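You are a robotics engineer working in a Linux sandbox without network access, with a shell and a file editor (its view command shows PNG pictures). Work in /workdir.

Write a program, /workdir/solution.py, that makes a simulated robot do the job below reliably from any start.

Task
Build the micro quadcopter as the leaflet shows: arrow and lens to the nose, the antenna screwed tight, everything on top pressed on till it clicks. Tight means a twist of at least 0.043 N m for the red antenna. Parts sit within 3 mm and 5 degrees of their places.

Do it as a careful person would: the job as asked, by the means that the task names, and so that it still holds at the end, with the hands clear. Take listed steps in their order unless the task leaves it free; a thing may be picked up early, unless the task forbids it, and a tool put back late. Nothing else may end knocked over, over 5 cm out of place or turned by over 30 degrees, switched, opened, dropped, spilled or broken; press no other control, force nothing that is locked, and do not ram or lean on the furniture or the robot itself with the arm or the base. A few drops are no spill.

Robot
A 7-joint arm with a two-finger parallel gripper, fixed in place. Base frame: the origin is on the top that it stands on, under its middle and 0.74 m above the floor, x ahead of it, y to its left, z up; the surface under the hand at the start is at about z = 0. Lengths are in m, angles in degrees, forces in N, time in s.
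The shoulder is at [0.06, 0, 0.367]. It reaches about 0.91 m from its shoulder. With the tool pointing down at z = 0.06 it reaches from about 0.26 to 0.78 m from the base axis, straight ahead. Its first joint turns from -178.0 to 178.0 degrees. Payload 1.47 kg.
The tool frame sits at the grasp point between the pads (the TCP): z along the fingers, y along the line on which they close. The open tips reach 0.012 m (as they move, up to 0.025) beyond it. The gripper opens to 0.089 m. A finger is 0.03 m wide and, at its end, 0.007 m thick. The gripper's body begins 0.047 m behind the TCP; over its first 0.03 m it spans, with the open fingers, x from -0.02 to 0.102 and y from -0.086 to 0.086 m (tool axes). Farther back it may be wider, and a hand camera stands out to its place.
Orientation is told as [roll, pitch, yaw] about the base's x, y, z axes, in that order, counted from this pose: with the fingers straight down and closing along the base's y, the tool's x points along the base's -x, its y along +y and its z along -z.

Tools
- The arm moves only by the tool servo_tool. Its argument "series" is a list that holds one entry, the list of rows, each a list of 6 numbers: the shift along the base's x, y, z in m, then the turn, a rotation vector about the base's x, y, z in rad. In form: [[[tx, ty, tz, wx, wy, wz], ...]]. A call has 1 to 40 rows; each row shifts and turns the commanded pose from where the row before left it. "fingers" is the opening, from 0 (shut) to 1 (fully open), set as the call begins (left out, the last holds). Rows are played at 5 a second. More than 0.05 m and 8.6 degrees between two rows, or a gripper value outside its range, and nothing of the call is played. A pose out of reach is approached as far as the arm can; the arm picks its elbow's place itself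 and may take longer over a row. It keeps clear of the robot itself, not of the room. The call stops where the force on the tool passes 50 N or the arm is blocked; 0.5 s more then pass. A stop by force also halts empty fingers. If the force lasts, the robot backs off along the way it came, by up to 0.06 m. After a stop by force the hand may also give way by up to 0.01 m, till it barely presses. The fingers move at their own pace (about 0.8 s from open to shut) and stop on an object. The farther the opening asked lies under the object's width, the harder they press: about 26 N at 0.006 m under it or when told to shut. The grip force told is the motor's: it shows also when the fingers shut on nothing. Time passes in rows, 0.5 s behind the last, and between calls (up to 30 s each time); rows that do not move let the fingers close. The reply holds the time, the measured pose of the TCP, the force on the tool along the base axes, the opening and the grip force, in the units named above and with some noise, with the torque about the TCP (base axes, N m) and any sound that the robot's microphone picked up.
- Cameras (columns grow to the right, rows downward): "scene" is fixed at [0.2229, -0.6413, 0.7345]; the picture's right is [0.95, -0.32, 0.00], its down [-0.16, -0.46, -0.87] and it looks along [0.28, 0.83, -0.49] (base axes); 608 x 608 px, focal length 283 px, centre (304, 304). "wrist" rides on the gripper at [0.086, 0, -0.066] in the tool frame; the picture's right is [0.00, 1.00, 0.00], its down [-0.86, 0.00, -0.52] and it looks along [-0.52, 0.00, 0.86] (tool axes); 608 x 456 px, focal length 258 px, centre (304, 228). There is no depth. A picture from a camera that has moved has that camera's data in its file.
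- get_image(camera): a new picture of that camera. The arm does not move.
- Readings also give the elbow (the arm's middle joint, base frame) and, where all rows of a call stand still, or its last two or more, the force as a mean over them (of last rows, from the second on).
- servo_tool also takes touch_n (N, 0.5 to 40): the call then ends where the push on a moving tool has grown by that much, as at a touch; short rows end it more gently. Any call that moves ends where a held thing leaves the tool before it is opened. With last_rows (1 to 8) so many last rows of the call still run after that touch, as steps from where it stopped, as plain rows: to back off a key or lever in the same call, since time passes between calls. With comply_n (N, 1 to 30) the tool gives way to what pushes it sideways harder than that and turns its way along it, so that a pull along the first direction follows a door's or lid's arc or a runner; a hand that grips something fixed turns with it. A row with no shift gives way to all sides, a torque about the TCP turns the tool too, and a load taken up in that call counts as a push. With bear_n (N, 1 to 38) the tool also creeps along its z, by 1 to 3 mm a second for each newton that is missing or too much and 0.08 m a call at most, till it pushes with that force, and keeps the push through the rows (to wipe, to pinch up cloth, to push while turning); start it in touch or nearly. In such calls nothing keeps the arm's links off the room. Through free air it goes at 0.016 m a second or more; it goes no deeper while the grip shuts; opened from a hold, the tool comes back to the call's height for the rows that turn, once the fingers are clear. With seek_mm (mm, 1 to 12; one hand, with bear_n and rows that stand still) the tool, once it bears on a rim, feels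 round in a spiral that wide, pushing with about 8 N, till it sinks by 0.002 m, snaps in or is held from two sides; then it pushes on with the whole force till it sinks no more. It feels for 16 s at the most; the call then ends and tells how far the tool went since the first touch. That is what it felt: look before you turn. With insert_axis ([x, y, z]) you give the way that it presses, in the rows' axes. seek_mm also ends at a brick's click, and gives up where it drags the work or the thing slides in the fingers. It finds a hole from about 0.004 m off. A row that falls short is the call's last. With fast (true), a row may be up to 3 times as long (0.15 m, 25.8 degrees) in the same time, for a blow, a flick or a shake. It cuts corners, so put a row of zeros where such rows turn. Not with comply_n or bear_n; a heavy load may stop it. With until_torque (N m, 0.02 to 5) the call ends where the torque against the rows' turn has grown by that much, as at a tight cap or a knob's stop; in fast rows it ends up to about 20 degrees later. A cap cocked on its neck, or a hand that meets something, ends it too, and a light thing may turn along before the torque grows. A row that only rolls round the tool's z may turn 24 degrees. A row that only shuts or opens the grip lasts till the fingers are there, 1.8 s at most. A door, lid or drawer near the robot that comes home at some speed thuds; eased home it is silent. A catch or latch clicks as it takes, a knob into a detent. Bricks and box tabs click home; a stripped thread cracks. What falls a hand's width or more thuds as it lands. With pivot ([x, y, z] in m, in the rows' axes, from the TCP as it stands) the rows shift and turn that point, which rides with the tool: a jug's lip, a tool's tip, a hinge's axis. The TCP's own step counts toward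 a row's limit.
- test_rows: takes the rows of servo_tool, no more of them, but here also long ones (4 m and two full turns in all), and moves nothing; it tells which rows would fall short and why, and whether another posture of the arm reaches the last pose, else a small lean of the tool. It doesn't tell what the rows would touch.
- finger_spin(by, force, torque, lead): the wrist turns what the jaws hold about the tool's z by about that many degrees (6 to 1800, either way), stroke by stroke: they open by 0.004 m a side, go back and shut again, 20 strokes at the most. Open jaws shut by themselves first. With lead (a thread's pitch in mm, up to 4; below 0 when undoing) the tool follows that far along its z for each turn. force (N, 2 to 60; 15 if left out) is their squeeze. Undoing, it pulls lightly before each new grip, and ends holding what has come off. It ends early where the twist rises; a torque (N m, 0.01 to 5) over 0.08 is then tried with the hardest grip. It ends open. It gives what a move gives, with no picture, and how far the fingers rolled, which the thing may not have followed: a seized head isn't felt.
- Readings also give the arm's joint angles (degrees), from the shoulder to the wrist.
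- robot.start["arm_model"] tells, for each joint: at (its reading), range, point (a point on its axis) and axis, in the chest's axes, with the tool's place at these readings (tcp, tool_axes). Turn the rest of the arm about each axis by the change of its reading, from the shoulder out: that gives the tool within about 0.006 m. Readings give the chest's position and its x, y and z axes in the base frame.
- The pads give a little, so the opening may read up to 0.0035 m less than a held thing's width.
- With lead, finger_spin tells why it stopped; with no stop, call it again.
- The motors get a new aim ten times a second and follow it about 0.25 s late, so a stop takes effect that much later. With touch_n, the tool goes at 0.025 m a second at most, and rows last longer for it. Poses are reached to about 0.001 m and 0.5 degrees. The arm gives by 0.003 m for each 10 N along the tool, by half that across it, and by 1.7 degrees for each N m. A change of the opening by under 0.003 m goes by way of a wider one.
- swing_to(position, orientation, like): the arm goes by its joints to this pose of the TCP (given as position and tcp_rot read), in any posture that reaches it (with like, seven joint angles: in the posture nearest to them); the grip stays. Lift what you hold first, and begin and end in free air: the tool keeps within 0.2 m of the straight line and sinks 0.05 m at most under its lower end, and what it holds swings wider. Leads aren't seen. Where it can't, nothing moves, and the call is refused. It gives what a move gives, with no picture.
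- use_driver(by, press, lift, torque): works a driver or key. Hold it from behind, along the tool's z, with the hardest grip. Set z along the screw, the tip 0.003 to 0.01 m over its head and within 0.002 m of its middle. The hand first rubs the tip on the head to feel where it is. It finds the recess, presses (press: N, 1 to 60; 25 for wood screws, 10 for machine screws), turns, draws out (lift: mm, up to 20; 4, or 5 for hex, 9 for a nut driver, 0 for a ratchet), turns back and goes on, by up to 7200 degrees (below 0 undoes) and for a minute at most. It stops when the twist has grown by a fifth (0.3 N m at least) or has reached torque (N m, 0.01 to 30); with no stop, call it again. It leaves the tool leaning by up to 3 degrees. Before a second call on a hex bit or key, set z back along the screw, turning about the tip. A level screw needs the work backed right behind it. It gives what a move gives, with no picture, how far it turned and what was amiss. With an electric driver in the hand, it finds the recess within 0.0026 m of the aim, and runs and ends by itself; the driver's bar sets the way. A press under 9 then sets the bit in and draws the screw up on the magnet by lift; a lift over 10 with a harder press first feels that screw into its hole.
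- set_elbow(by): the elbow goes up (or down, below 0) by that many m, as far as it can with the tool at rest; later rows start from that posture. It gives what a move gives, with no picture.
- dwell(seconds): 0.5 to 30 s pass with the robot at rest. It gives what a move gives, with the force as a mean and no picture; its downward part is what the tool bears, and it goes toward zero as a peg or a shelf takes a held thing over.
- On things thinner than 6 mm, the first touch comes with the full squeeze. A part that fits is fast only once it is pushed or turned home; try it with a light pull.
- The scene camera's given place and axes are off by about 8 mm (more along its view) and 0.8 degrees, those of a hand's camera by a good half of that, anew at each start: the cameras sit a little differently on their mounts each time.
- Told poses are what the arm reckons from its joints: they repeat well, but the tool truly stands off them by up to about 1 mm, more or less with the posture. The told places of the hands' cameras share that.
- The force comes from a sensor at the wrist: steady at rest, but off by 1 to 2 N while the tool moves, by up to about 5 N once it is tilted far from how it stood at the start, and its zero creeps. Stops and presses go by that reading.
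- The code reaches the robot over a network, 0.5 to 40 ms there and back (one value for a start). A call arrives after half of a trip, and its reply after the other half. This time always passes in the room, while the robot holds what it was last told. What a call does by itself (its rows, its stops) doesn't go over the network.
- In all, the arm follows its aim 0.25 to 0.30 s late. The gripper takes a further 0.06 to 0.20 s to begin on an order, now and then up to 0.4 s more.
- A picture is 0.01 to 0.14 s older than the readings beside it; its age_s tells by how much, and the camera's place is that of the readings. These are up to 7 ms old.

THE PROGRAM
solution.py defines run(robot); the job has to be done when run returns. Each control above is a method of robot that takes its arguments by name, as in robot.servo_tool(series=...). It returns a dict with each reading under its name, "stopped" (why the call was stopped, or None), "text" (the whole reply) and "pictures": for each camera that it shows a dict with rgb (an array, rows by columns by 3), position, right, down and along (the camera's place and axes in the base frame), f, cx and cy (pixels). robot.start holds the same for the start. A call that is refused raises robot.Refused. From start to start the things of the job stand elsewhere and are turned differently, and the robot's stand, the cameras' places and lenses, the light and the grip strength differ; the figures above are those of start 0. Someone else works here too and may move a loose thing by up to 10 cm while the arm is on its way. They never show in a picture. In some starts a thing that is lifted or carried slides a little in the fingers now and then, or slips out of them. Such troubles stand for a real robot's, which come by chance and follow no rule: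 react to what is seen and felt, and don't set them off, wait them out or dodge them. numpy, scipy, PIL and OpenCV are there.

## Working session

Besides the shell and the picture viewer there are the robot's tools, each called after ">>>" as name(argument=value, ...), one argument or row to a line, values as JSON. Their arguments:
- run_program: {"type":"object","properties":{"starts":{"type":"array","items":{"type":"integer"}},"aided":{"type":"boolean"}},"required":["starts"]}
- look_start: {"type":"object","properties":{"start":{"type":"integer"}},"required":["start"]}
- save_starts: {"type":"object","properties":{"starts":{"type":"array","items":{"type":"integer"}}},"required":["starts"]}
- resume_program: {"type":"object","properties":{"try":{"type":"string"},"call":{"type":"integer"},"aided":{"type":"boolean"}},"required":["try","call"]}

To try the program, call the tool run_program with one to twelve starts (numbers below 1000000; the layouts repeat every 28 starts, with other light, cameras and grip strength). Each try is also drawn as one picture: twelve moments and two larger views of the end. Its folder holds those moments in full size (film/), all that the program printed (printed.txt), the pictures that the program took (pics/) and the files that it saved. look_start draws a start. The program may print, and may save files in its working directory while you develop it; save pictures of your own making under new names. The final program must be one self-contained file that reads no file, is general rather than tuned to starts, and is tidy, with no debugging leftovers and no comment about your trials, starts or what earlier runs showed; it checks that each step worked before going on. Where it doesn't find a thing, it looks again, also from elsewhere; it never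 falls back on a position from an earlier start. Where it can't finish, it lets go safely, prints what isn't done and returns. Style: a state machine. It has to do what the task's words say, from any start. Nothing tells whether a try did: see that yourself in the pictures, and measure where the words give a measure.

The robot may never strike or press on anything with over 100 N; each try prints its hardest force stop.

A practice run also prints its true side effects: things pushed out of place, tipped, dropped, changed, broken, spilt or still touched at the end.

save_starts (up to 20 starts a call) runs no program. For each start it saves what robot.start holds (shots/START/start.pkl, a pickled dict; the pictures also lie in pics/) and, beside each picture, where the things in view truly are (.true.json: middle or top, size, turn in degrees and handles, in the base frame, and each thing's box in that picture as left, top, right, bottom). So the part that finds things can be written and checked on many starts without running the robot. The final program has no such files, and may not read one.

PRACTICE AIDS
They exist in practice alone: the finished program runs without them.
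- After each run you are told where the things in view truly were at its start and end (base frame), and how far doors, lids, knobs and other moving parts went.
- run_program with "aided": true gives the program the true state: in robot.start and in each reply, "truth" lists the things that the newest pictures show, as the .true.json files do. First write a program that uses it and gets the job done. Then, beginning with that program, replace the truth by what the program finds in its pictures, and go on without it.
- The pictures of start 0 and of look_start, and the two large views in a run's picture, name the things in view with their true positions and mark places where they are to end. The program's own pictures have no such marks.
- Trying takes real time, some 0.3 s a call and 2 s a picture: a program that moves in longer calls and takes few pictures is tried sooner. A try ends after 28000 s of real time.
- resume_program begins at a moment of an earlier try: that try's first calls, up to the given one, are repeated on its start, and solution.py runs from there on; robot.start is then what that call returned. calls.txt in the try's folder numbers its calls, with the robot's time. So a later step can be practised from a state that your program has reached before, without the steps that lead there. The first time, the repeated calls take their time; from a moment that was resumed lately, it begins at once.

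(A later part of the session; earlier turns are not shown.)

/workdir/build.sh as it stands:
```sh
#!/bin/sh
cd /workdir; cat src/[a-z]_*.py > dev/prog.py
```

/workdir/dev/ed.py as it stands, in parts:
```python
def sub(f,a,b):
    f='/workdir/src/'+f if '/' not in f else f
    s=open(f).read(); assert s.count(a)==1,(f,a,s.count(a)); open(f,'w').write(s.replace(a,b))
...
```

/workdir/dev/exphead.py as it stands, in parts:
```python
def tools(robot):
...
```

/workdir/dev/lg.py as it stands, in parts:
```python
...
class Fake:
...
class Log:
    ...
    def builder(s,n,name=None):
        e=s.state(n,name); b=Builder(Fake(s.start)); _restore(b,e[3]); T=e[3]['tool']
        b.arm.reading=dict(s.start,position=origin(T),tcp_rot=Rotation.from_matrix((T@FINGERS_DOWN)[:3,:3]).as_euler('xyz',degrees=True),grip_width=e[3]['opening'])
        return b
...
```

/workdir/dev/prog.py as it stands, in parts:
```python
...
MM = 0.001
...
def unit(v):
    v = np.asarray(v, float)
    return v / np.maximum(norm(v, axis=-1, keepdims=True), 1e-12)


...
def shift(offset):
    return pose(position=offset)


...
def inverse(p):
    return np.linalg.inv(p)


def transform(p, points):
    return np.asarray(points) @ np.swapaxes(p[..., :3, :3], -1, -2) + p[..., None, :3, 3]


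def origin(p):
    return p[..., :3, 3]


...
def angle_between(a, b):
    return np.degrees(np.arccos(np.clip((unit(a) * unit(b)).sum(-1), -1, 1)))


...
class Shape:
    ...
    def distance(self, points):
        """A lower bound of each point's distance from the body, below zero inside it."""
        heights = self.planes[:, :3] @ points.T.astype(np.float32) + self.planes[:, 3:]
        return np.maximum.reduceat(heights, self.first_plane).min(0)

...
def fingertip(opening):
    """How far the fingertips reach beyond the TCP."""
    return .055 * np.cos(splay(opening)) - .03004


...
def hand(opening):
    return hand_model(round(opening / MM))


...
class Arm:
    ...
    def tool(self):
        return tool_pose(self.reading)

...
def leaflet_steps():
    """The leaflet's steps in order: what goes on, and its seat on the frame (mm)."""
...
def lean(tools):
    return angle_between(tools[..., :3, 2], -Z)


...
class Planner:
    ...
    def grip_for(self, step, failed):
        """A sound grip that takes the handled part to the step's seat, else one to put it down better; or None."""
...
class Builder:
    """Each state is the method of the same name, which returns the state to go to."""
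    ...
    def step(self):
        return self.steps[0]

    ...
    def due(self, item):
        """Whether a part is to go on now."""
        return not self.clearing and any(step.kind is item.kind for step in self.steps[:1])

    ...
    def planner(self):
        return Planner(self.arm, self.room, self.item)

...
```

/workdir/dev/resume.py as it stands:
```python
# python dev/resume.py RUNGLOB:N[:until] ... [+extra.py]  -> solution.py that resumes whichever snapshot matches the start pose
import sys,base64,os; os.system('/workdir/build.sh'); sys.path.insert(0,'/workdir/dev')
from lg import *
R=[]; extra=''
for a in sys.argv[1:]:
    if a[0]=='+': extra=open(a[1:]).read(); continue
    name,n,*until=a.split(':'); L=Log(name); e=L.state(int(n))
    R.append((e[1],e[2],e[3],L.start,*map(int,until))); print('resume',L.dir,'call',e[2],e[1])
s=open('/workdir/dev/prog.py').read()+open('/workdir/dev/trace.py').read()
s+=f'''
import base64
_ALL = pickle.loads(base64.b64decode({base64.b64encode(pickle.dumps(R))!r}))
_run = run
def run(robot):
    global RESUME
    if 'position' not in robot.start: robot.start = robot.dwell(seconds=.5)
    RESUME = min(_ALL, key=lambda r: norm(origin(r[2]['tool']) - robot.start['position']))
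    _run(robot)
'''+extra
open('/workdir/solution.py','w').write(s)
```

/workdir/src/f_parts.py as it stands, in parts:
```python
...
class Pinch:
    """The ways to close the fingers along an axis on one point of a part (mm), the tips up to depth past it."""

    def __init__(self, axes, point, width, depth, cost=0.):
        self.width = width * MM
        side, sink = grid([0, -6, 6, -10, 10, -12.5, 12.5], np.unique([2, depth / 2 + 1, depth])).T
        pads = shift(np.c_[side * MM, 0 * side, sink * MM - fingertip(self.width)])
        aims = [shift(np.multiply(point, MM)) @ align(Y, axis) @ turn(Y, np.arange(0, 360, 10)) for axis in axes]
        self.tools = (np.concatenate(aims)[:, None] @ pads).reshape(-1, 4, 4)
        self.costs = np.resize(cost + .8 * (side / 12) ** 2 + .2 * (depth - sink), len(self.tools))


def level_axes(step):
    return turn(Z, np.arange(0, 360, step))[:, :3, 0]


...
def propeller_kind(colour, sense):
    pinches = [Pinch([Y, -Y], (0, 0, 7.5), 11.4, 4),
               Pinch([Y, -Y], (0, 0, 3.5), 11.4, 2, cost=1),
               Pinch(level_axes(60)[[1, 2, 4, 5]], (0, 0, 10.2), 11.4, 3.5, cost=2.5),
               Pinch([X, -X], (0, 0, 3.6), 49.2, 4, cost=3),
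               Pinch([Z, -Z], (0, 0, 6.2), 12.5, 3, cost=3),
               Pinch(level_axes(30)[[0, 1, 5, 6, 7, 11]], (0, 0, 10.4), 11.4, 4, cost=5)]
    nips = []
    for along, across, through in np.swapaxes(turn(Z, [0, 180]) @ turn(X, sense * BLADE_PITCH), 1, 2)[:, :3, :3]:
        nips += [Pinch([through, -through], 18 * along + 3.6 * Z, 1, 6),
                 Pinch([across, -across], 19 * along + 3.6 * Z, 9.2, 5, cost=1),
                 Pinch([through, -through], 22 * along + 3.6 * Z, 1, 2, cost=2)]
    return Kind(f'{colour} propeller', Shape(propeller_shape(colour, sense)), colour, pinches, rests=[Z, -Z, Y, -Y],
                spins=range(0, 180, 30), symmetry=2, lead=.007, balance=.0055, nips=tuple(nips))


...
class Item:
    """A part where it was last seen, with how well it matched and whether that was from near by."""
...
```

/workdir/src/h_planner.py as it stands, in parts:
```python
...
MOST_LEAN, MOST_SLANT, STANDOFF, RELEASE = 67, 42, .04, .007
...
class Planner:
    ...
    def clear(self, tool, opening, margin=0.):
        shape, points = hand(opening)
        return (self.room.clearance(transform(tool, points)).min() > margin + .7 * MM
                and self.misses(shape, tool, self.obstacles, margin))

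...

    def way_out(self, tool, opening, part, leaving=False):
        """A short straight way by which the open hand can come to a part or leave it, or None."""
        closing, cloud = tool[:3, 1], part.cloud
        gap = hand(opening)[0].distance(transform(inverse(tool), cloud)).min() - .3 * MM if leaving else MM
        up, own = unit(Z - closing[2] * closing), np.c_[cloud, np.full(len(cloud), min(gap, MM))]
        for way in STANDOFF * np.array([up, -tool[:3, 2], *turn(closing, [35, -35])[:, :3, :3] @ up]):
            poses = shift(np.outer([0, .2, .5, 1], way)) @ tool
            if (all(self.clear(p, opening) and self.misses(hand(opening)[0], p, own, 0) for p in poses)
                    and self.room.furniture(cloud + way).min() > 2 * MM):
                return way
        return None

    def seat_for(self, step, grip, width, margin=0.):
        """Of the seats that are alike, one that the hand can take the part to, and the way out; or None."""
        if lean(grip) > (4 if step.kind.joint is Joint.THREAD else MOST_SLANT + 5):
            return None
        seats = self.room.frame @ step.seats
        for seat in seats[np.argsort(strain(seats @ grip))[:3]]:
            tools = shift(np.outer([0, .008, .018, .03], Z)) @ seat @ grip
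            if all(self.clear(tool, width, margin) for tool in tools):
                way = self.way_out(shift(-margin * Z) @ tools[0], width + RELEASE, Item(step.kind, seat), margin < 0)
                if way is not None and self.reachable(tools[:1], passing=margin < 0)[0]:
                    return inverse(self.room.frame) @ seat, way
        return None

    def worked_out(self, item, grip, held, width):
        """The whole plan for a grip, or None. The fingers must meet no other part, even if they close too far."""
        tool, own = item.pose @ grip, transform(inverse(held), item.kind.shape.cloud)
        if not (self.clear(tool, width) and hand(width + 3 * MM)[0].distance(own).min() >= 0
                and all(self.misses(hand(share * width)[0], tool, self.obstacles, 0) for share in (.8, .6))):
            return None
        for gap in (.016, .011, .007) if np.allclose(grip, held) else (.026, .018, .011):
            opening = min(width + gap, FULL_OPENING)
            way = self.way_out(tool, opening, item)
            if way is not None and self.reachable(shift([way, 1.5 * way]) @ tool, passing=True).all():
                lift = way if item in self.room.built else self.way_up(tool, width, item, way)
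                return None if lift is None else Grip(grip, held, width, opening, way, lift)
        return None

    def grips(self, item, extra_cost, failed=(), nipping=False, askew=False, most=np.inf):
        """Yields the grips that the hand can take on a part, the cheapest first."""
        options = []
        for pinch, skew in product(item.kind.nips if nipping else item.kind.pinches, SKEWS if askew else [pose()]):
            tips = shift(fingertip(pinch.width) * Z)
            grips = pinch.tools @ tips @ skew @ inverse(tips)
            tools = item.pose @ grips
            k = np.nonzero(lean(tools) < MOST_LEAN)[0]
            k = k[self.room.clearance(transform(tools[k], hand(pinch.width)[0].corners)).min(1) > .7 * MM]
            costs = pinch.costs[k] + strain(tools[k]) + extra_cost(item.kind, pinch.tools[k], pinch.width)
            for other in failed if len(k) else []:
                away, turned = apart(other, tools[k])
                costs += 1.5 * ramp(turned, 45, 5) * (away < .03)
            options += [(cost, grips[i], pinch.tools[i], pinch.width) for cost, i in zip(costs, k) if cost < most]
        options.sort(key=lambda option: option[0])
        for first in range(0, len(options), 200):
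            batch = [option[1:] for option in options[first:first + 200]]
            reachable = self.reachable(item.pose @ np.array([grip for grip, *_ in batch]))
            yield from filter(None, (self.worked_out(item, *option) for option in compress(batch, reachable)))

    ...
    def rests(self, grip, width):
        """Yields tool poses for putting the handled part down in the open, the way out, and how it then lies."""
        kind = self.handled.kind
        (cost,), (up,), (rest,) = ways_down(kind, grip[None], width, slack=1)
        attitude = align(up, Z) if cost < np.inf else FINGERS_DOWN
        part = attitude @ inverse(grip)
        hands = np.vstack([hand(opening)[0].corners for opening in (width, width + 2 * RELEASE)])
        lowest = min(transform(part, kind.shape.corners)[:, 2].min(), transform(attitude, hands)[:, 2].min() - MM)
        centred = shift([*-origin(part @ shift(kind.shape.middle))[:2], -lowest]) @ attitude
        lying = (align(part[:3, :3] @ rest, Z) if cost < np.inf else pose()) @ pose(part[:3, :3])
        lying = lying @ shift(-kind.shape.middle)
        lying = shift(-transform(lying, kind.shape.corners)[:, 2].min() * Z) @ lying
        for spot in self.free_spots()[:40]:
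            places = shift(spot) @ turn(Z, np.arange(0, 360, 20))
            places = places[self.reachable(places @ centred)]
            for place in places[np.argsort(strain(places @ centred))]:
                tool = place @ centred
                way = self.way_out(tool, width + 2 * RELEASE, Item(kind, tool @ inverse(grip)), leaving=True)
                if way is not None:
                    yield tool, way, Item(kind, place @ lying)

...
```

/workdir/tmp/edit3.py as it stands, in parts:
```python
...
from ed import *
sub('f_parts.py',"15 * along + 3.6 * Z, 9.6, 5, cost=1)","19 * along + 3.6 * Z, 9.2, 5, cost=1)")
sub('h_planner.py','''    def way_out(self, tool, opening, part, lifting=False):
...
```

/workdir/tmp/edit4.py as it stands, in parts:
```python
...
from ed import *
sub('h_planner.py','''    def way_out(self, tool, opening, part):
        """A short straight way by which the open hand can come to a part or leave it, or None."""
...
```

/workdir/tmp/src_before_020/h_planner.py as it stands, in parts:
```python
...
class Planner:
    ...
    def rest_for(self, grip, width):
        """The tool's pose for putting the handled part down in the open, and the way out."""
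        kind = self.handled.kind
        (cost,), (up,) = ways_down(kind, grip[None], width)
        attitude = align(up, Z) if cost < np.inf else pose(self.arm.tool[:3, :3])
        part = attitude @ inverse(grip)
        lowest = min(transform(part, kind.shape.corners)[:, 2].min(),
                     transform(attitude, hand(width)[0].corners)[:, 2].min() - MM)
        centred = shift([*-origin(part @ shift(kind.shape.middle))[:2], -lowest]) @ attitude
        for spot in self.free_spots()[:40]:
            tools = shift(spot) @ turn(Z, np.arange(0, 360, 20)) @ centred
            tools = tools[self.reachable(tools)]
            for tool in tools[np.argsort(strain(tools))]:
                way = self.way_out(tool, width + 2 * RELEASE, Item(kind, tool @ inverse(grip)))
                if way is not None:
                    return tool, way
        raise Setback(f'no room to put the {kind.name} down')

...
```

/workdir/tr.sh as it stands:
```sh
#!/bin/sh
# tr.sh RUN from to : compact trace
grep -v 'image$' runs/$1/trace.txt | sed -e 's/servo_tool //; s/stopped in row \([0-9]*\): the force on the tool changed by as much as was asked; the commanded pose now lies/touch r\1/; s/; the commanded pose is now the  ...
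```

```bash
cd /workdir && export OMP_NUM_THREADS=1 OPENBLAS_NUM_THREADS=1 && rm -rf tmp/src_050 && cp -r src tmp/src_050 && cat dev/ed.py && python - <<'E'
import sys; sys.path.insert(0,'dev')
from ed import *
sub('f_parts.py','''    """The ways to close the fingers along an axis on one point of a part (mm), the tips up to depth past it."""

    def __init__(self, axes, point, width, depth, cost=0.):
        self.width = width * MM
''','''    """The ways to close the fingers along an axis on one point of a part (mm), the tips up to depth past it.

    On their way in, the fingers keep the gap spare from the part. Where that is below 0, they may graze it.
    """

    def __init__(self, axes, point, width, depth, cost=0., spare=1.):
        self.width, self.spare = width * MM, spare * MM
''')
sub('f_parts.py','(0, 0, 10.2), 11.4, 3.5, cost=2.5)','(0, 0, 8.8), 11.4, 2, cost=2.5, spare=.5)')
sub('f_parts.py','(0, 0, 10.4), 11.4, 4, cost=5)]\n    nips = []','(0, 0, 8.8), 11.4, 4, cost=5.5, spare=-.8)]\n    nips = [Pinch(level_axes(30), (0, 0, 10), 11.4, 3, cost=1)]')
sub('h_planner.py','''    def way_out(self, tool, opening, part, leaving=False):
        """A short straight way by which the open hand can come to a part or leave it, or None."""
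        closing, cloud = tool[:3, 1], part.cloud
        gap = hand(opening)[0].distance(transform(inverse(tool), cloud)).min() - .3 * MM if leaving else MM
        up, own = unit(Z - closing[2] * closing), np.c_[cloud, np.full(len(cloud), min(gap, MM))]
''','''    def way_out(self, tool, opening, part, spare=-np.inf):
        """A short straight way by which the open hand can come to a part or leave it, or None.

        The hand keeps at least the gap spare from the part, and comes no nearer to it than it is at tool.
        """
        closing, cloud = tool[:3, 1], part.cloud
        gap = hand(opening)[0].distance(transform(inverse(tool), cloud)).min() - .3 * MM
        up, own = unit(Z - closing[2] * closing), np.c_[cloud, np.full(len(cloud), np.clip(gap, spare, MM))]
''')
sub('h_planner.py','''                way = self.way_out(shift(-margin * Z) @ tools[0], width + RELEASE, Item(step.kind, seat), margin < 0)
''','''                spare = -np.inf if margin < 0 else MM / 2
                way = self.way_out(shift(-margin * Z) @ tools[0], width + RELEASE, Item(step.kind, seat), spare)
''')
sub('h_planner.py','Item(kind, tool @ inverse(grip)), leaving=True)','Item(kind, tool @ inverse(grip)))')
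sub('h_planner.py','''    def worked_out(self, item, grip, held, width):''','''    def worked_out(self, item, grip, held, pinch):''')
sub('h_planner.py','''        tool, own = item.pose @ grip, transform(inverse(held), item.kind.shape.cloud)
        if not (self.clear(tool, width) and hand(width + 3 * MM)[0].distance(own).min() >= 0
''','''        tool, own, width = item.pose @ grip, transform(inverse(held), item.kind.shape.cloud), pinch.width
        if not (self.clear(tool, width) and hand(width + 3 * MM)[0].distance(own).min() >= min(pinch.spare, 0)
''')
sub('h_planner.py','way = self.way_out(tool, opening, item)','way = self.way_out(tool, opening, item, pinch.spare)')
sub('h_planner.py','(cost, grips[i], pinch.tools[i], pinch.width) for','(cost, grips[i], pinch.tools[i], pinch) for')
E
./build.sh; grep -n "way_out\|leaving" src/*.py; cat tmp/g1.py; cat tmp/t7.py; cat tmp/c3.py
```

```text
def sub(f,a,b):
    f='/workdir/src/'+f if '/' not in f else f
    s=open(f).read(); assert s.count(a)==1,(f,a,s.count(a)); open(f,'w').write(s.replace(a,b))
def between(f,a,b,new):
    f='/workdir/src/'+f
    s=open(f).read(); i=s.index(a); j=s.index(b,i+1) if b else len(s); open(f,'w').write(s[:i]+new+s[j:])
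src/d_search.py:41:    """The best of the poses, leaving out those that repeat a better one."""
src/h_planner.py:154:    def way_out(self, tool, opening, part, spare=-np.inf):
src/h_planner.py:178:                way = self.way_out(shift(-margin * Z) @ tools[0], width + RELEASE, Item(step.kind, seat), spare)
src/h_planner.py:191:            way = self.way_out(tool, opening, item, pinch.spare)
src/h_planner.py:262:                way = self.way_out(tool, width + 2 * RELEASE, Item(kind, tool @ inverse(grip)))
import sys; sys.path.insert(0,'/workdir/dev')
from lg import *
for a in sys.argv[1:]:
    name,n=a.split(':'); L=Log(name); b=L.builder(int(n),'grip'); t=time.time()
    g=b.planner().grip_for(b.step,[]); print(a,fmt(b.item.pose),'%.1fs'%(time.time()-t), g and (g.direct,g.width,g.opening,origin(g.tool)*1e3,lean(b.item.pose@g.tool),g.way,g.askew))
    h=b.room.hindrance(b.item); print('  hindrance',h and (h.kind.name,fmt(h.pose)))
import sys; sys.path.insert(0,'/workdir/dev')
from sim import *
for n in sys.argv[1:] or (21,1,10,17,19,2,25,27,4):
    arm,room=scene(n); print(n)
    for step in steps:
        items=[i for i in room.loose if i.kind is step.kind]
        if items:
            t0=time.time(); ok,odd,out=handle(arm,room,items[0],step)
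            if odd or time.time()-t0>3: print('  ',out,'%.1fs'%(time.time()-t0))
            room.loose.remove(items[0])
        room.built.append(Item(step.kind,room.frame@step.seat))
import sys; sys.path.insert(0,'/workdir/dev')
from sim import *
import os
seed=int(sys.argv[1]); rng=np.random.default_rng(seed); T0=time.time()
def settle(kind,room,xy,R):
    C=np.vstack([kind.shape.corners,kind.shape.cloud[::4]])-(0,0,kind.balance)
    def need(R):
        p=C@np.swapaxes(R,-1,-2)+(*xy,0); return (room.ground_height(p)-p[...,2]).max(-1)
    D=turn(turn(Z,np.arange(0,360,22.5))[:,:3,0],1)[0,:,:3,:3] if 0 else Rotation.from_rotvec(np.radians(1.5)*turn(Z,np.arange(0,360,22.5))[:,:3,0]).as_matrix()
    for _ in range(150):
        h=need(D@R); k=h.argmin()
        if h[k]>=need(R)-1e-7: break
        R=D[k]@R
    return pose(R,(*xy,need(R)))@shift((0,0,-kind.balance))
scenes={n:scene(n) for n in (21,1,10,17,19,2,25,27,4)}
bad=tot=0
while time.time()-T0<float(sys.argv[2]):
    n=rng.choice(list(scenes)); arm,r0=scenes[n]; i=rng.choice([0,1,2,3,4,5,8,9,12]) if len(sys.argv)<4 else int(sys.argv[3]); step=steps[i]; kind=step.kind
    room=Room(r0.frame); room.leaflet=r0.leaflet; room.loose=list(r0.loose)
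    for s in steps[:i+1]:
        its=[x for x in room.loose if x.kind is s.kind]
        if its: room.loose.remove(its[0])
        if s is not step: room.built.append(Item(s.kind,room.frame@s.seat))
    xy=transform(room.jig,[[rng.uniform(-.35,.35),rng.uniform(-.2,.14),0]])[0,:2]
    if not .27<norm(xy)<.85: continue
    T=settle(kind,room,xy,Rotation.random(random_state=rng).as_matrix() if rng.random()<.7 else turn(Z,rng.uniform(0,360))[:3,:3]); item=Item(kind,T)
    if room.on_build(item.cloud).any() or room.furniture(item.cloud).min()<.015 or room.furniture(item.cloud+.06*Z).min()<0 or KDTree(room.obstacles()[:,:3]).query(item.cloud)[0].min()<.015: continue
    room.loose.append(item); put(arm,shift(origin(room.frame)+.15*Z)@turn(Z,azimuth(origin(room.frame))+180)@FINGERS_DOWN)
    loc=(inverse(room.jig)@T)[:3,3].round(3); t=time.time()
    ok,odd,out=handle(arm,room,item,step); tot+=1; bad+=not ok
    if not ok or out.count('down')>int(os.environ.get('D',2)): print('OK ' if ok else 'BAD',n,i,loc,out,'%.0fs'%(time.time()-t),flush=True)
    if not ok: pickle.dump((n,i,T),open(f'/workdir/tmp/bad_{seed}_{tot}.pkl','wb'))
print(bad,'of',tot)
```

```bash
cd /workdir && export OMP_NUM_THREADS=1 OPENBLAS_NUM_THREADS=1 && cat > tmp/g2.py <<'E'
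import sys,os; sys.path.insert(0,'/workdir/dev')
from lg import *
def desc(held,w,ps,direct):
    ax=held[:3,1]; az=np.degrees(np.arctan2(abs(ax[1]),abs(ax[0]))); w=w/MM
    typ='nip1' if w<2 else 'nip9' if w<10 else 'tips' if w>40 else 'ends' if abs(ax[2])>.9 else 'hub%d'%round(az)
    P=transform(inverse(held),np.outer(np.linspace(0,11.2,113),Z)*MM)/MM
    ins=np.minimum(15-abs(P[:,0]),fingertip(w*MM)/MM-P[:,2])
    own=transform(inverse(held),leaflet_steps()[-1].kind.shape.cloud)
    return f"{typ} slant {lean(held):.0f} lean {lean(ps@held):.0f} pur {(ins>0).sum()/10:.1f} ins {ins.max():.1f} {'D' if direct else '-'}"
for d in sorted(sum([glob.glob(f'/workdir/runs/{p}_start*') for p in sys.argv[1:]],[])):
    name=os.path.basename(d)
    try: L=Log(name)
    except Exception: continue
    for k,e in enumerate(L.states[:-1]):
        if e[1]!='grip': continue
        nm,ps,*_=e[3]['room']['loose'][e[3]['item']]; plan=L.states[k+1][3]['plan']
        if 'propeller' not in nm or plan is None: continue
        old=desc(plan.get('held',plan['tool']),plan['width'],ps,plan['direct'])
        if old.startswith('hub90'): continue
        b=Builder(Fake(L.start)); b=L.builder(e[2],'grip'); t=time.time()
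        g=b.planner().grip_for(b.step if b.due(b.item) else None,[])
        gap=g and hand(g.opening)[0].distance(transform(inverse(g.tool),b.item.kind.shape.cloud)).min()/MM
        print(name,e[2],origin(ps).round(2),'tilt %.0f'%angle_between(ps[:3,2],Z),'|',old,'->',g and desc(g.held,g.width,ps,g.direct)+(' askew' if g.askew else '')+' gap %.1f'%gap,'%.1fs'%(time.time()-t),flush=True)
E
python tmp/g2.py 031 035 042 050 047 048
```

```text
031_start76 392 [0.73 0.36 0.  ] tilt 0 | hub60 slant 20 lean 20 pur 3.2 ins 2.9 D -> hub60 slant 20 lean 20 pur 4.6 ins 4.3 D gap 4.2 0.8s
031_start76 426 [0.66 0.23 0.01] tilt 92 | hub0 slant 90 lean 6 pur 3.3 ins 2.0 - -> hub0 slant 90 lean 6 pur 4.9 ins 2.0 - gap 0.8 0.6s
031_start77 388 [0.79 0.35 0.  ] tilt 0 | hub0 slant 30 lean 30 pur 3.2 ins 2.7 D -> hub0 slant 30 lean 30 pur 5.9 ins 5.1 - gap -0.7 0.8s
031_start83 393 [0.42 0.19 0.02] tilt 0 | hub60 slant 0 lean 0 pur 3.0 ins 3.0 D -> hub90 slant 10 lean 10 pur 5.8 ins 5.6 D gap 3.2 4.5s
031_start83 407 [0.68 0.26 0.  ] tilt 0 | hub60 slant 10 lean 10 pur 3.1 ins 3.0 D -> hub60 slant 10 lean 10 pur 4.5 ins 4.4 D gap 2.8 1.0s
031_start83 467 [0.42 0.19 0.02] tilt 0 | hub60 slant 0 lean 0 pur 3.0 ins 3.0 D -> hub90 slant 10 lean 10 pur 5.8 ins 5.6 D gap 3.2 4.2s
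031_start83 481 [0.42 0.19 0.02] tilt 0 | hub60 slant 0 lean 0 pur 3.0 ins 3.0 D -> hub90 slant 10 lean 10 pur 5.8 ins 5.6 D gap 3.2 4.4s
031_start83 508 [0.48 0.1  0.01] tilt 91 | ends slant 90 lean 7 pur 11.3 ins 3.0 - -> ends slant 90 lean 7 pur 11.3 ins 3.0 - gap 7.7 1.0s
031_start83 524 [0.42 0.09 0.01] tilt 91 | ends slant 90 lean 4 pur 11.3 ins 2.5 - -> ends slant 90 lean 4 pur 11.3 ins 2.5 - gap 7.7 0.9s
031_start83 546 [0.56 0.21 0.02] tilt 90 | tips slant 90 lean 0 pur 11.3 ins 3.0 - -> tips slant 90 lean 0 pur 11.3 ins 4.0 - gap 7.8 0.6s
031_start88 469 [0.39 0.39 0.02] tilt 0 | hub60 slant 0 lean 0 pur 3.0 ins 3.0 D -> hub60 slant 0 lean 0 pur 4.4 ins 4.4 D gap 3.1 1.2s
031_start88 552 [0.59 0.22 0.02] tilt 0 | hub60 slant 10 lean 10 pur 3.1 ins 3.0 D -> hub60 slant 10 lean 10 pur 4.5 ins 2.9 D gap 3.5 0.7s
031_start94 372 [0.56 0.26 0.02] tilt 0 | hub60 slant 10 lean 10 pur 3.1 ins 3.0 D -> hub60 slant 10 lean 10 pur 4.5 ins 4.4 D gap 2.1 2.3s
031_start94 461 [0.59 0.12 0.01] tilt 89 | hub0 slant 90 lean 7 pur 3.3 ins 2.0 - -> hub0 slant 90 lean 7 pur 4.9 ins 4.0 - gap 0.9 0.6s
035_start85 395 [0.64 0.12 0.  ] tilt 0 | hub60 slant 10 lean 10 pur 3.1 ins 3.0 D -> hub60 slant 10 lean 10 pur 4.5 ins 4.4 D gap 3.5 1.1s
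035_start86 402 [0.13 0.23 0.02] tilt 0 | hub60 slant 40 lean 40 pur 3.7 ins 2.8 D -> hub60 slant 30 lean 30 pur 4.8 ins 4.1 D gap 4.1 0.4s
035_start89 396 [0.73 0.24 0.  ] tilt 0 | hub0 slant 10 lean 10 pur 2.9 ins 2.8 D -> hub0 slant 10 lean 10 pur 5.5 ins 5.4 - gap 0.0 1.0s
035_start90 368 [0.46 0.37 0.02] tilt 0 | hub60 slant 10 lean 10 pur 3.1 ins 3.0 D -> hub30 slant 10 lean 10 pur 4.5 ins 4.4 D gap 0.2 3.5s
035_start90 422 [0.83 0.3  0.  ] tilt 0 | hub30 slant 40 lean 40 pur 3.5 ins 2.6 D -> hub60 slant 50 lean 50 pur 5.6 ins 3.5 - gap 4.2 0.8s
035_start91 410 [0.8  0.26 0.  ] tilt 0 | hub60 slant 40 lean 40 pur 3.7 ins 2.8 D -> hub60 slant 40 lean 40 pur 5.1 ins 3.8 D gap 4.2 0.4s
035_start91 462 [0.52 0.07 0.  ] tilt 0 | hub60 slant 10 lean 10 pur 3.1 ins 2.7 D -> hub60 slant 10 lean 10 pur 4.5 ins 2.9 D gap 3.3 0.6s
035_start91 487 [0.76 0.36 0.02] tilt 0 | hub0 slant 20 lean 20 pur 3.0 ins 2.8 D -> tips slant 30 lean 30 pur 10.0 ins 8.6 - gap 7.8 1.2s
035_start95 311 [0.8  0.24 0.02] tilt 0 | hub60 slant 20 lean 20 pur 3.2 ins 2.9 D -> hub60 slant 20 lean 20 pur 4.6 ins 4.3 D gap 3.7 0.8s
035_start95 342 [0.76 0.35 0.02] tilt 0 | hub60 slant 20 lean 20 pur 3.2 ins 2.9 D -> hub60 slant 20 lean 20 pur 4.6 ins 4.3 D gap 3.7 0.5s
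035_start96 372 [0.58 0.09 0.01] tilt 90 | hub0 slant 90 lean 7 pur 3.3 ins 2.0 - -> hub0 slant 90 lean 7 pur 4.9 ins 3.0 - gap 0.8 0.7s
035_start98 380 [0.42 0.2  0.02] tilt 0 | hub0 slant 10 lean 10 pur 2.9 ins 2.6 D -> tips slant 0 lean 0 pur 9.6 ins 2.5 - gap 7.8 1.7s
035_start98 390 [0.43 0.2  0.02] tilt 0 | hub0 slant 10 lean 10 pur 2.9 ins 2.6 D -> tips slant 0 lean 0 pur 9.6 ins 2.5 - gap 7.8 1.5s
035_start98 400 [0.43 0.2  0.02] tilt 0 | hub0 slant 10 lean 10 pur 2.9 ins 2.6 D -> tips slant 0 lean 0 pur 9.6 ins 2.5 - gap 7.8 1.7s
035_start98 410 [0.42 0.2  0.02] tilt 0 | tips slant 0 lean 0 pur 9.6 ins 2.5 - -> tips slant 0 lean 0 pur 9.6 ins 2.5 - gap 7.8 1.5s
035_start98 420 [0.42 0.2  0.02] tilt 0 | hub0 slant 10 lean 10 pur 2.9 ins 2.6 D -> tips slant 0 lean 0 pur 9.6 ins 2.5 - gap 7.8 1.5s
035_start98 430 [0.43 0.2  0.02] tilt 0 | hub0 slant 10 lean 10 pur 2.9 ins 2.6 D -> tips slant 0 lean 0 pur 9.6 ins 2.5 - gap 7.8 1.7s
035_start98 440 [0.43 0.2  0.02] tilt 0 | hub0 slant 10 lean 10 pur 2.9 ins 2.6 D -> tips slant 0 lean 0 pur 9.6 ins 2.5 - gap 7.8 1.7s
035_start98 450 [0.42 0.2  0.02] tilt 0 | hub0 slant 10 lean 10 pur 2.9 ins 2.6 D -> tips slant 0 lean 0 pur 9.6 ins 2.5 - gap 7.8 1.6s
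035_start98 460 [0.43 0.2  0.02] tilt 0 | hub0 slant 10 lean 10 pur 2.9 ins 2.6 D -> tips slant 0 lean 0 pur 9.6 ins 2.5 - gap 7.8 1.7s
035_start98 470 [0.42 0.2  0.02] tilt 0 | hub0 slant 10 lean 10 pur 2.9 ins 2.6 D -> tips slant 0 lean 0 pur 9.6 ins 2.5 - gap 7.8 1.7s
035_start98 480 [0.43 0.2  0.02] tilt 0 | hub0 slant 10 lean 10 pur 2.9 ins 2.6 D -> tips slant 0 lean 0 pur 9.6 ins 2.5 - gap 7.8 1.6s
035_start98 490 [0.42 0.2  0.02] tilt 0 | hub0 slant 10 lean 10 pur 2.9 ins 2.6 D -> tips slant 0 lean 0 pur 9.6 ins 2.5 - gap 7.8 1.4s
035_start98 500 [0.42 0.2  0.02] tilt 0 | hub0 slant 10 lean 10 pur 2.9 ins 2.6 D -> tips slant 0 lean 0 pur 9.6 ins 2.5 - gap 7.8 1.4s
035_start99 362 [0.82 0.32 0.  ] tilt 0 | hub60 slant 40 lean 40 pur 3.7 ins 2.8 D -> hub60 slant 40 lean 40 pur 5.1 ins 3.8 D gap 5.3 1.0s
042_start101 451 [0.59 0.22 0.03] tilt 180 | tips slant 140 lean 40 pur 8.9 ins 6.8 - -> tips slant 140 lean 40 pur 8.9 ins 6.8 - gap 7.8 0.7s
042_start101 473 [0.57 0.22 0.02] tilt 90 | tips slant 90 lean 0 pur 11.3 ins 4.0 - -> tips slant 90 lean 0 pur 11.3 ins 4.0 - gap 7.8 0.7s
042_start102 34 [0.29 0.28 0.02] tilt 0 | tips slant 0 lean 0 pur 9.6 ins 5.0 - -> tips slant 0 lean 0 pur 9.6 ins 5.0 - gap 7.8 0.4s
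042_start104 382 [0.73 0.36 0.  ] tilt 0 | hub60 slant 20 lean 20 pur 3.2 ins 2.9 D -> hub60 slant 20 lean 20 pur 4.6 ins 4.3 D gap 4.2 0.8s
042_start104 409 [0.66 0.23 0.01] tilt 89 | hub0 slant 90 lean 5 pur 3.3 ins 2.0 - -> hub0 slant 90 lean 5 pur 4.9 ins 4.0 - gap 0.7 0.7s
042_start105 427 [0.79 0.35 0.  ] tilt 0 | hub0 slant 30 lean 30 pur 3.2 ins 2.7 D -> hub0 slant 30 lean 30 pur 5.9 ins 5.1 - gap -0.6 0.7s
042_start105 449 [0.79 0.35 0.  ] tilt 0 | hub0 slant 30 lean 30 pur 3.2 ins 2.7 D -> hub0 slant 30 lean 30 pur 5.9 ins 5.1 - gap -0.7 0.9s
042_start105 493 [0.8  0.37 0.  ] tilt 0 | hub0 slant 40 lean 40 pur 3.5 ins 2.6 D -> hub0 slant 40 lean 40 pur 6.4 ins 4.8 - gap -0.4 0.9s
042_start105 593 [0.81 0.37 0.  ] tilt 0 | hub0 slant 40 lean 40 pur 3.5 ins 2.6 D -> hub0 slant 40 lean 40 pur 6.4 ins 4.8 - gap -0.4 0.9s
042_start116 555 [0.39 0.38 0.02] tilt 0 | hub60 slant 0 lean 0 pur 3.0 ins 3.0 D -> hub60 slant 10 lean 10 pur 4.5 ins 4.4 D gap 2.0 0.5s
042_start116 570 [0.39 0.38 0.02] tilt 89 | hub0 slant 90 lean 5 pur 3.3 ins 2.0 - -> tips slant 90 lean 5 pur 10.1 ins 2.0 - gap 7.8 0.8s
047_start105 427 [0.79 0.35 0.  ] tilt 0 | hub0 slant 30 lean 30 pur 5.5 ins 2.9 - -> hub0 slant 30 lean 30 pur 5.9 ins 5.1 - gap -0.7 0.8s
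048_start90 422 [0.83 0.3  0.  ] tilt 0 | hub60 slant 50 lean 50 pur 6.5 ins 4.1 - -> hub60 slant 50 lean 50 pur 5.6 ins 3.5 - gap 4.2 0.8s
050_start111 403 [0.68 0.26 0.  ] tilt 0 | hub60 slant 10 lean 10 pur 4.6 ins 4.5 D -> hub60 slant 10 lean 10 pur 4.5 ins 4.4 D gap 2.8 1.0s
050_start111 430 [0.48 0.11 0.01] tilt 90 | hub0 slant 90 lean 0 pur 3.3 ins 3.3 - -> hub0 slant 90 lean 0 pur 4.9 ins 4.0 - gap 1.0 0.6s
050_start113 340 [0.63 0.12 0.  ] tilt 0 | hub60 slant 10 lean 10 pur 4.6 ins 4.5 D -> hub60 slant 10 lean 10 pur 4.5 ins 4.4 D gap 3.5 0.8s
050_start114 383 [0.13 0.23 0.02] tilt 1 | hub60 slant 30 lean 29 pur 5.1 ins 4.4 D -> hub60 slant 30 lean 29 pur 4.8 ins 4.1 D gap 4.1 0.4s
050_start117 404 [0.73 0.24 0.  ] tilt 0 | hub0 slant 10 lean 10 pur 3.9 ins 3.8 D -> tips slant 10 lean 10 pur 9.7 ins 3.8 - gap 3.3 0.9s
050_start118 356 [0.46 0.37 0.02] tilt 0 | hub60 slant 30 lean 30 pur 3.4 ins 2.9 D -> hub30 slant 10 lean 10 pur 4.5 ins 4.4 D gap 0.2 3.8s
050_start118 411 [0.83 0.3  0.  ] tilt 0 | hub60 slant 50 lean 50 pur 6.5 ins 4.1 - -> hub60 slant 50 lean 50 pur 5.6 ins 3.5 - gap 4.2 0.9s
050_start119 327 [0.76 0.36 0.02] tilt 0 | hub0 slant 20 lean 20 pur 3.0 ins 2.8 D -> tips slant 30 lean 30 pur 10.0 ins 8.6 - gap 7.8 1.2s
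050_start119 348 [0.8  0.26 0.  ] tilt 0 | hub60 slant 40 lean 40 pur 5.6 ins 4.3 D -> hub60 slant 40 lean 40 pur 5.1 ins 3.8 D gap 4.2 0.5s
050_start119 403 [0.52 0.07 0.  ] tilt 0 | hub60 slant 10 lean 10 pur 4.6 ins 2.7 D -> hub60 slant 10 lean 10 pur 4.5 ins 2.9 D gap 3.3 0.4s
050_start119 443 [0.78 0.36 0.01] tilt 66 | tips slant 40 lean 28 pur 6.5 ins 2.2 - -> tips slant 40 lean 28 pur 6.5 ins 2.2 - askew gap 13.5 2.5s
050_start119 460 [0.78 0.36 0.01] tilt 90 | nip1 slant 107 lean 49 pur 0.0 ins -10.4 - -> nip1 slant 107 lean 49 pur 0.0 ins -10.4 - askew gap 4.9 3.4s
050_start122 479 [0.56 0.26 0.02] tilt 0 | hub60 slant 10 lean 10 pur 4.6 ins 4.5 D -> hub60 slant 10 lean 10 pur 4.5 ins 4.4 D gap 2.1 2.5s
050_start122 591 [0.59 0.12 0.01] tilt 90 | hub0 slant 90 lean 7 pur 3.3 ins 3.3 - -> hub0 slant 90 lean 7 pur 4.9 ins 4.0 - gap 0.9 0.6s
050_start123 319 [0.8  0.24 0.02] tilt 0 | hub60 slant 20 lean 20 pur 4.8 ins 4.4 D -> hub60 slant 20 lean 20 pur 4.6 ins 4.3 D gap 3.7 0.7s
050_start123 351 [0.76 0.35 0.02] tilt 0 | hub60 slant 20 lean 20 pur 4.8 ins 4.4 D -> hub60 slant 20 lean 20 pur 4.6 ins 4.3 D gap 3.7 0.5s
```

```bash
cd /workdir && export OMP_NUM_THREADS=1 OPENBLAS_NUM_THREADS=1 && python dev/resume.py 050_start119:327:10
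```

```text
resume /workdir/runs/050_start119 call 327 grip
```

>>> resume_program(
  try="050_start119",
  call=327,
)

```text
start 119: the program ran to its end; ended at 625 s after 47 calls; force stops 0; side effects: none; picture: runs/054_start119/film.png
truly, at the start (base frame, m): green flight controller middle [0.723, 0.18, 0.025], turned -19.0 degrees; blue camera middle [0.802, 0.163, 0.01], turned -78.0 degrees; yellow cover middle [0.723, 0.068, 0.017], turned -66.0 degrees; slim purple battery middle [0.667, 0.168, 0.028], turned 177.0 degrees; red antenna middle [0.398, 0.331, 0.048], turned -177.0 degrees; white duct middle [0.425, 0.063, 0.02], turned -129.0 degrees; white duct middle [0.308, 0.05, 0.011], turned -113.0 degrees; white duct middle [0.317, 0.166, 0.029], turned -47.0 degrees; white duct middle [0.319, 0.333, 0.029], turned -24.0 degrees; orange propeller middle [0.801, 0.257, 0.007], turned 101.0 degrees; orange propeller middle [0.762, 0.363, 0.025], turned 113.0 degrees; green propeller middle [0.517, 0.073, 0.007], turned 166.0 degrees; green propeller middle [0.497, 0.346, 0.025], turned 114.0 degrees; carbon frame middle [0.475, 0.23, 0.042], turned 0.0 degrees; blue jig board middle [0.475, 0.23, 0.017], turned 0.0 degrees; quadcopter leaflet middle [0.499, 0.502, 0.133], turned 1.0 degrees
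truly, at the end (base frame, m): blue camera middle [0.475, 0.178, 0.047], turned 0.0 degrees; yellow cover middle [0.475, 0.23, 0.05], turned 0.0 degrees; slim purple battery middle [0.475, 0.23, 0.066], turned -1.0 degrees; red antenna middle [0.475, 0.277, 0.072], turned 166.0 degrees; white duct middle [0.525, 0.188, 0.048], turned -120.0 degrees; white duct middle [0.525, 0.272, 0.048], turned -119.0 degrees; white duct middle [0.425, 0.272, 0.048], turned -119.0 degrees; white duct middle [0.425, 0.188, 0.048], turned 121.0 degrees; orange propeller middle [0.801, 0.257, 0.007], turned 101.0 degrees; orange propeller middle [0.425, 0.188, 0.058], turned -180.0 degrees; green propeller middle [0.517, 0.073, 0.007], turned 166.0 degrees; green propeller middle [0.497, 0.346, 0.025], turned 114.0 degrees; carbon frame middle [0.475, 0.23, 0.042], turned 0.0 degrees; blue jig board middle [0.475, 0.23, 0.017], turned 0.0 degrees; quadcopter leaflet middle [0.499, 0.502, 0.133], turned 1.0 degrees
Not done: green propeller, green propeller, orange propeller.
clock 624.9 calls 374 cpu 5 rss 188
```

```bash
cd /workdir && ./tr.sh 054_start119 327 420 170
```

```text
== grip #327 t=0 tries=0 built=9 orange propeller (762.0,362.4,18.1) tilt 0.0 yaw 113.1 score 0.78
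  grip_for 1.1s direct=False w=49.2 open=65.2 lean=30 slant=30 heading=-4 at=[ 0.   1.7 26.5]
  #328 t=569.5 1 {fingers: 0.733} p=[0.7399,0.3488,0.0945] rot=[-19.8,1.1,119.9] F=[0.0,-0.6,0.4] w=0.0649 g=0.0 j=[29,65,-4,62,5,34,85]
  #330 t=573.9 19 p=[0.7602,0.3622,0.0849] rot=[0.0,30.1,-157.0] F=[0.5,-0.9,0.6] w=0.0649 g=0.1 j=[22,68,8,63,-22,20,19]
  confirm True (762.1,362.2,18.1) tilt 0.0 yaw 113.3
  #333 t=576.5 9 {touch_n: 4} p=[0.76,0.3619,0.0445] rot=[-0.1,30.0,-157.0] F=[0.2,-0.6,0.6] w=0.0649 g=0.0 j=[23,74,7,58,-22,18,19]
  #334 t=578.2 1 {fingers: 0.0} p=[0.7597,0.3619,0.0437] rot=[-0.1,30.0,-157.0] F=[0.1,-0.8,0.5] w=0.0487 g=28.2 j=[23,74,7,58,-22,18,19]
  #335 t=579.7 5 p=[0.7595,0.3623,0.0833] rot=[-0.1,30.0,-157.0] F=[0.1,-0.9,0.6] w=0.0487 g=27.8 j=[22,68,8,63,-22,20,19]
  hold moved 0.47 turned 0.9 score 0.74 part (761.5,363.0,58.1) tilt 0.9 yaw 113.3
== set_down #336 t=579.7 tries=0 built=9 orange propeller (762.1,362.2,18.1) tilt 0.0 yaw 113.3 score 0.78
  #338 t=582.6 11 p=[0.6384,0.1717,0.0704] rot=[0.1,14.3,-156.7] F=[0.6,-0.7,0.5] w=0.0487 g=28.1 j=[1,43,14,108,-23,17,9]
  hold moved 0.02 turned 0.0 score 0.69 part (634.1,169.6,45.6) tilt 14.9 yaw 113.4
  #340 t=584.5 6 {touch_n: 3} p=[0.6385,0.1717,0.0478] rot=[0.1,14.3,-156.7] F=[0.2,-0.7,0.4] w=0.0487 g=28.2 j=[2,46,12,107,-24,15,10]
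  #341 t=586.1 4 {touch_n: 2} p=[0.6378,0.1719,0.0449] rot=[0.5,14.0,-156.6] F=[0.4,-0.4,0.7] w=0.0487 g=28.0 j=[3,46,12,107,-24,15,10] STOP touch r4 on the rows line,as 
  #342 t=587.2 1 {fingers: 0.711} p=[0.6377,0.1719,0.0448] rot=[0.5,14.0,-156.6] F=[0.3,-0.7,0.4] w=0.0628 g=0.1 j=[3,46,12,107,-24,15,10]
  #343 t=588.5 4 p=[0.637,0.172,0.0851] rot=[0.5,14.0,-156.6] F=[0.3,-0.5,0.4] w=0.0628 g=0.1 j=[1,41,15,109,-23,19,8]
== inspect #343 t=588.5 tries=1 built=9 orange propeller (633.4,169.6,20.1) tilt 15.2 yaw 113.4 score 0.78
  #345 t=590.2 5 {fingers: 1.0} p=[0.637,0.1698,0.1018] rot=[-0.2,0.3,-165.0] F=[0.5,-0.6,0.4] w=0.0888 g=0.0 j=[3,44,16,95,-16,43,11]
  #348 t=594.5 18 {fingers: 1.0} p=[0.6338,0.1727,0.1013] rot=[0.1,0.0,-45.1] F=[0.3,-0.6,0.2] w=0.0888 g=0.1 j=[-14,50,38,94,-39,50,-95]
  discover 0.0s missing 0 frame (475.2,229.5,26.0) tilt 0.0 yaw 0.0
     orange propeller (800.7,256.5,0.1) tilt 0.0 yaw -78.8 0.85
     orange propeller (633.1,169.4,18.1) tilt 0.0 yaw -66.8 0.87
     green propeller (497.1,345.4,18.1) tilt 0.0 yaw 114.5 0.87
     green propeller (517.0,72.7,0.1) tilt 0.0 yaw -14.3 0.84
== grip #349 t=594.5 tries=1 built=9 orange propeller (633.1,169.4,18.1) tilt 0.0 yaw -66.8 score 0.87
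  grip_for 0.4s direct=True w=11.4 open=27.4 lean=0 slant=0 heading=-83 at=[ 0.   0.  28.4]
  #350 t=597.0 1 {fingers: 0.308} p=[0.6338,0.1729,0.1014] rot=[0.1,0.0,-45.2] F=[0.3,-0.7,0.2] w=0.0273 g=0.1 j=[-14,50,38,94,-39,50,-95]
  #351 t=598.3 set_elbow  {by: 0.3} p=[0.6337,0.1722,0.1019] rot=[0.2,0.1,-45.2] F=[0.3,-0.4,0.4] w=0.0273 g=0.1 j=[8,42,10,96,-9,43,-112]
  #353 t=604.5 28 p=[0.6338,0.1706,0.0865] rot=[-0.2,0.0,113.2] F=[0.3,-0.5,0.4] w=0.0273 g=0.1 j=[41,49,-29,94,31,45,64]
  confirm True (633.1,169.5,18.1) tilt 0.0 yaw -66.7
  #356 t=606.9 9 {touch_n: 4} p=[0.6337,0.1704,0.0462] rot=[-0.1,0.0,113.2] F=[0.2,-0.7,0.2] w=0.0273 g=0.1 j=[39,53,-27,93,33,42,64]
  #357 t=608.2 1 {fingers: 0.0} p=[0.6339,0.1705,0.0466] rot=[-0.1,0.0,113.6] F=[0.1,-0.6,0.4] w=0.012 g=27.9 j=[39,53,-27,93,33,42,63]
  #358 t=609.9 5 p=[0.6338,0.1699,0.0871] rot=[-0.1,0.0,113.5] F=[0.4,-0.6,0.2] w=0.012 g=27.7 j=[41,48,-29,94,30,45,64]
  hold moved 0.89 turned 0.5 score 0.51 part (633.9,169.5,59.5) tilt 0.2 yaw -67.2
== seat #359 t=609.9 tries=1 built=9 orange propeller (633.1,169.5,18.1) tilt 0.0 yaw -66.7 score 0.87
  #361 t=613.1 12 p=[0.4254,0.1885,0.0978] rot=[0.1,-0.3,-179.2] F=[0.6,-0.4,0.3] w=0.012 g=28.1 j=[50,18,-21,140,16,24,15]
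  hold moved 0.38 turned 1.2 score 0.42 part (425.7,188.3,69.8) tilt 1.4 yaw 0.0
  frame (475.5,229.5,26.0) tilt 0.0 yaw 0.1
  #363 t=614.5 3 {touch_n: 3} p=[0.4251,0.1874,0.088] rot=[0.1,1.1,-178.8] F=[0.4,-0.6,0.2] w=0.012 g=28.0 j=[50,20,-20,142,17,20,14]
  #364 t=616.2 6 {touch_n: 3} p=[0.4246,0.1881,0.0819] rot=[0.1,1.1,-178.8] F=[0.1,-1.1,0.2] w=0.012 g=27.5 j=[49,21,-19,141,18,19,13]
  #365 t=616.9 1 p=[0.4247,0.1881,0.082] rot=[0.1,1.1,-178.8] F=[0.1,-1.2,0.2] w=0.012 g=28.0 j=[49,21,-19,141,18,19,13]
  #366 t=617.6 1 p=[0.4246,0.1883,0.0809] rot=[0.1,1.1,-178.8] F=[0.3,-1.1,0.1] w=0.012 g=27.3 j=[49,21,-19,141,18,19,13]
  #367 t=618.3 1 p=[0.4248,0.1879,0.08] rot=[0.1,1.1,-178.8] F=[0.3,-1.1,1.4] w=0.012 g=27.7 j=[49,21,-18,141,18,19,13]
  #368 t=619.1 1 p=[0.4248,0.1879,0.0801] rot=[0.1,1.1,-178.8] F=[0.3,-0.9,1.2] w=0.012 g=28.0 j=[49,21,-18,141,18,19,13]
  #369 t=619.8 1 p=[0.4245,0.1875,0.0793] rot=[0.2,1.0,-178.9] F=[0.3,-1.3,0.8] w=0.012 g=28.2 j=[49,21,-18,141,18,19,13] HEARD snap
  pressed clicked=True height 0.0
  #370 t=620.7 1 {fingers: 0.207} p=[0.4249,0.1879,0.0792] rot=[0.2,1.0,-179.4] F=[0.4,-0.6,0.2] w=0.0181 g=0.1 j=[49,21,-18,141,19,19,13]
  #371 t=622.2 5 p=[0.4256,0.1883,0.1192] rot=[0.1,1.0,-179.4] F=[0.4,-0.6,0.2] w=0.0181 g=0.1 j=[52,14,-24,142,12,25,18]
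== check #371 t=622.2 tries=1 built=9 orange propeller (425.4,187.3,51.3) tilt 0.2 yaw 0.3 score 0.87
  on_seat True clicked=True score 0.73 off (0.1,0.1,0.7) tilt 0.4 yaw 0.4
== finish #372 t=622.2 tries=0 built=10 
  #374 t=624.9 9 {fingers: 1.0} p=[0.5572,0.2281,0.2349] rot=[0.0,-0.1,-179.9] F=[-0.2,-0.2,0.2] w=0.0888 g=0.1 j=[50,22,-28,106,13,54,16]
```

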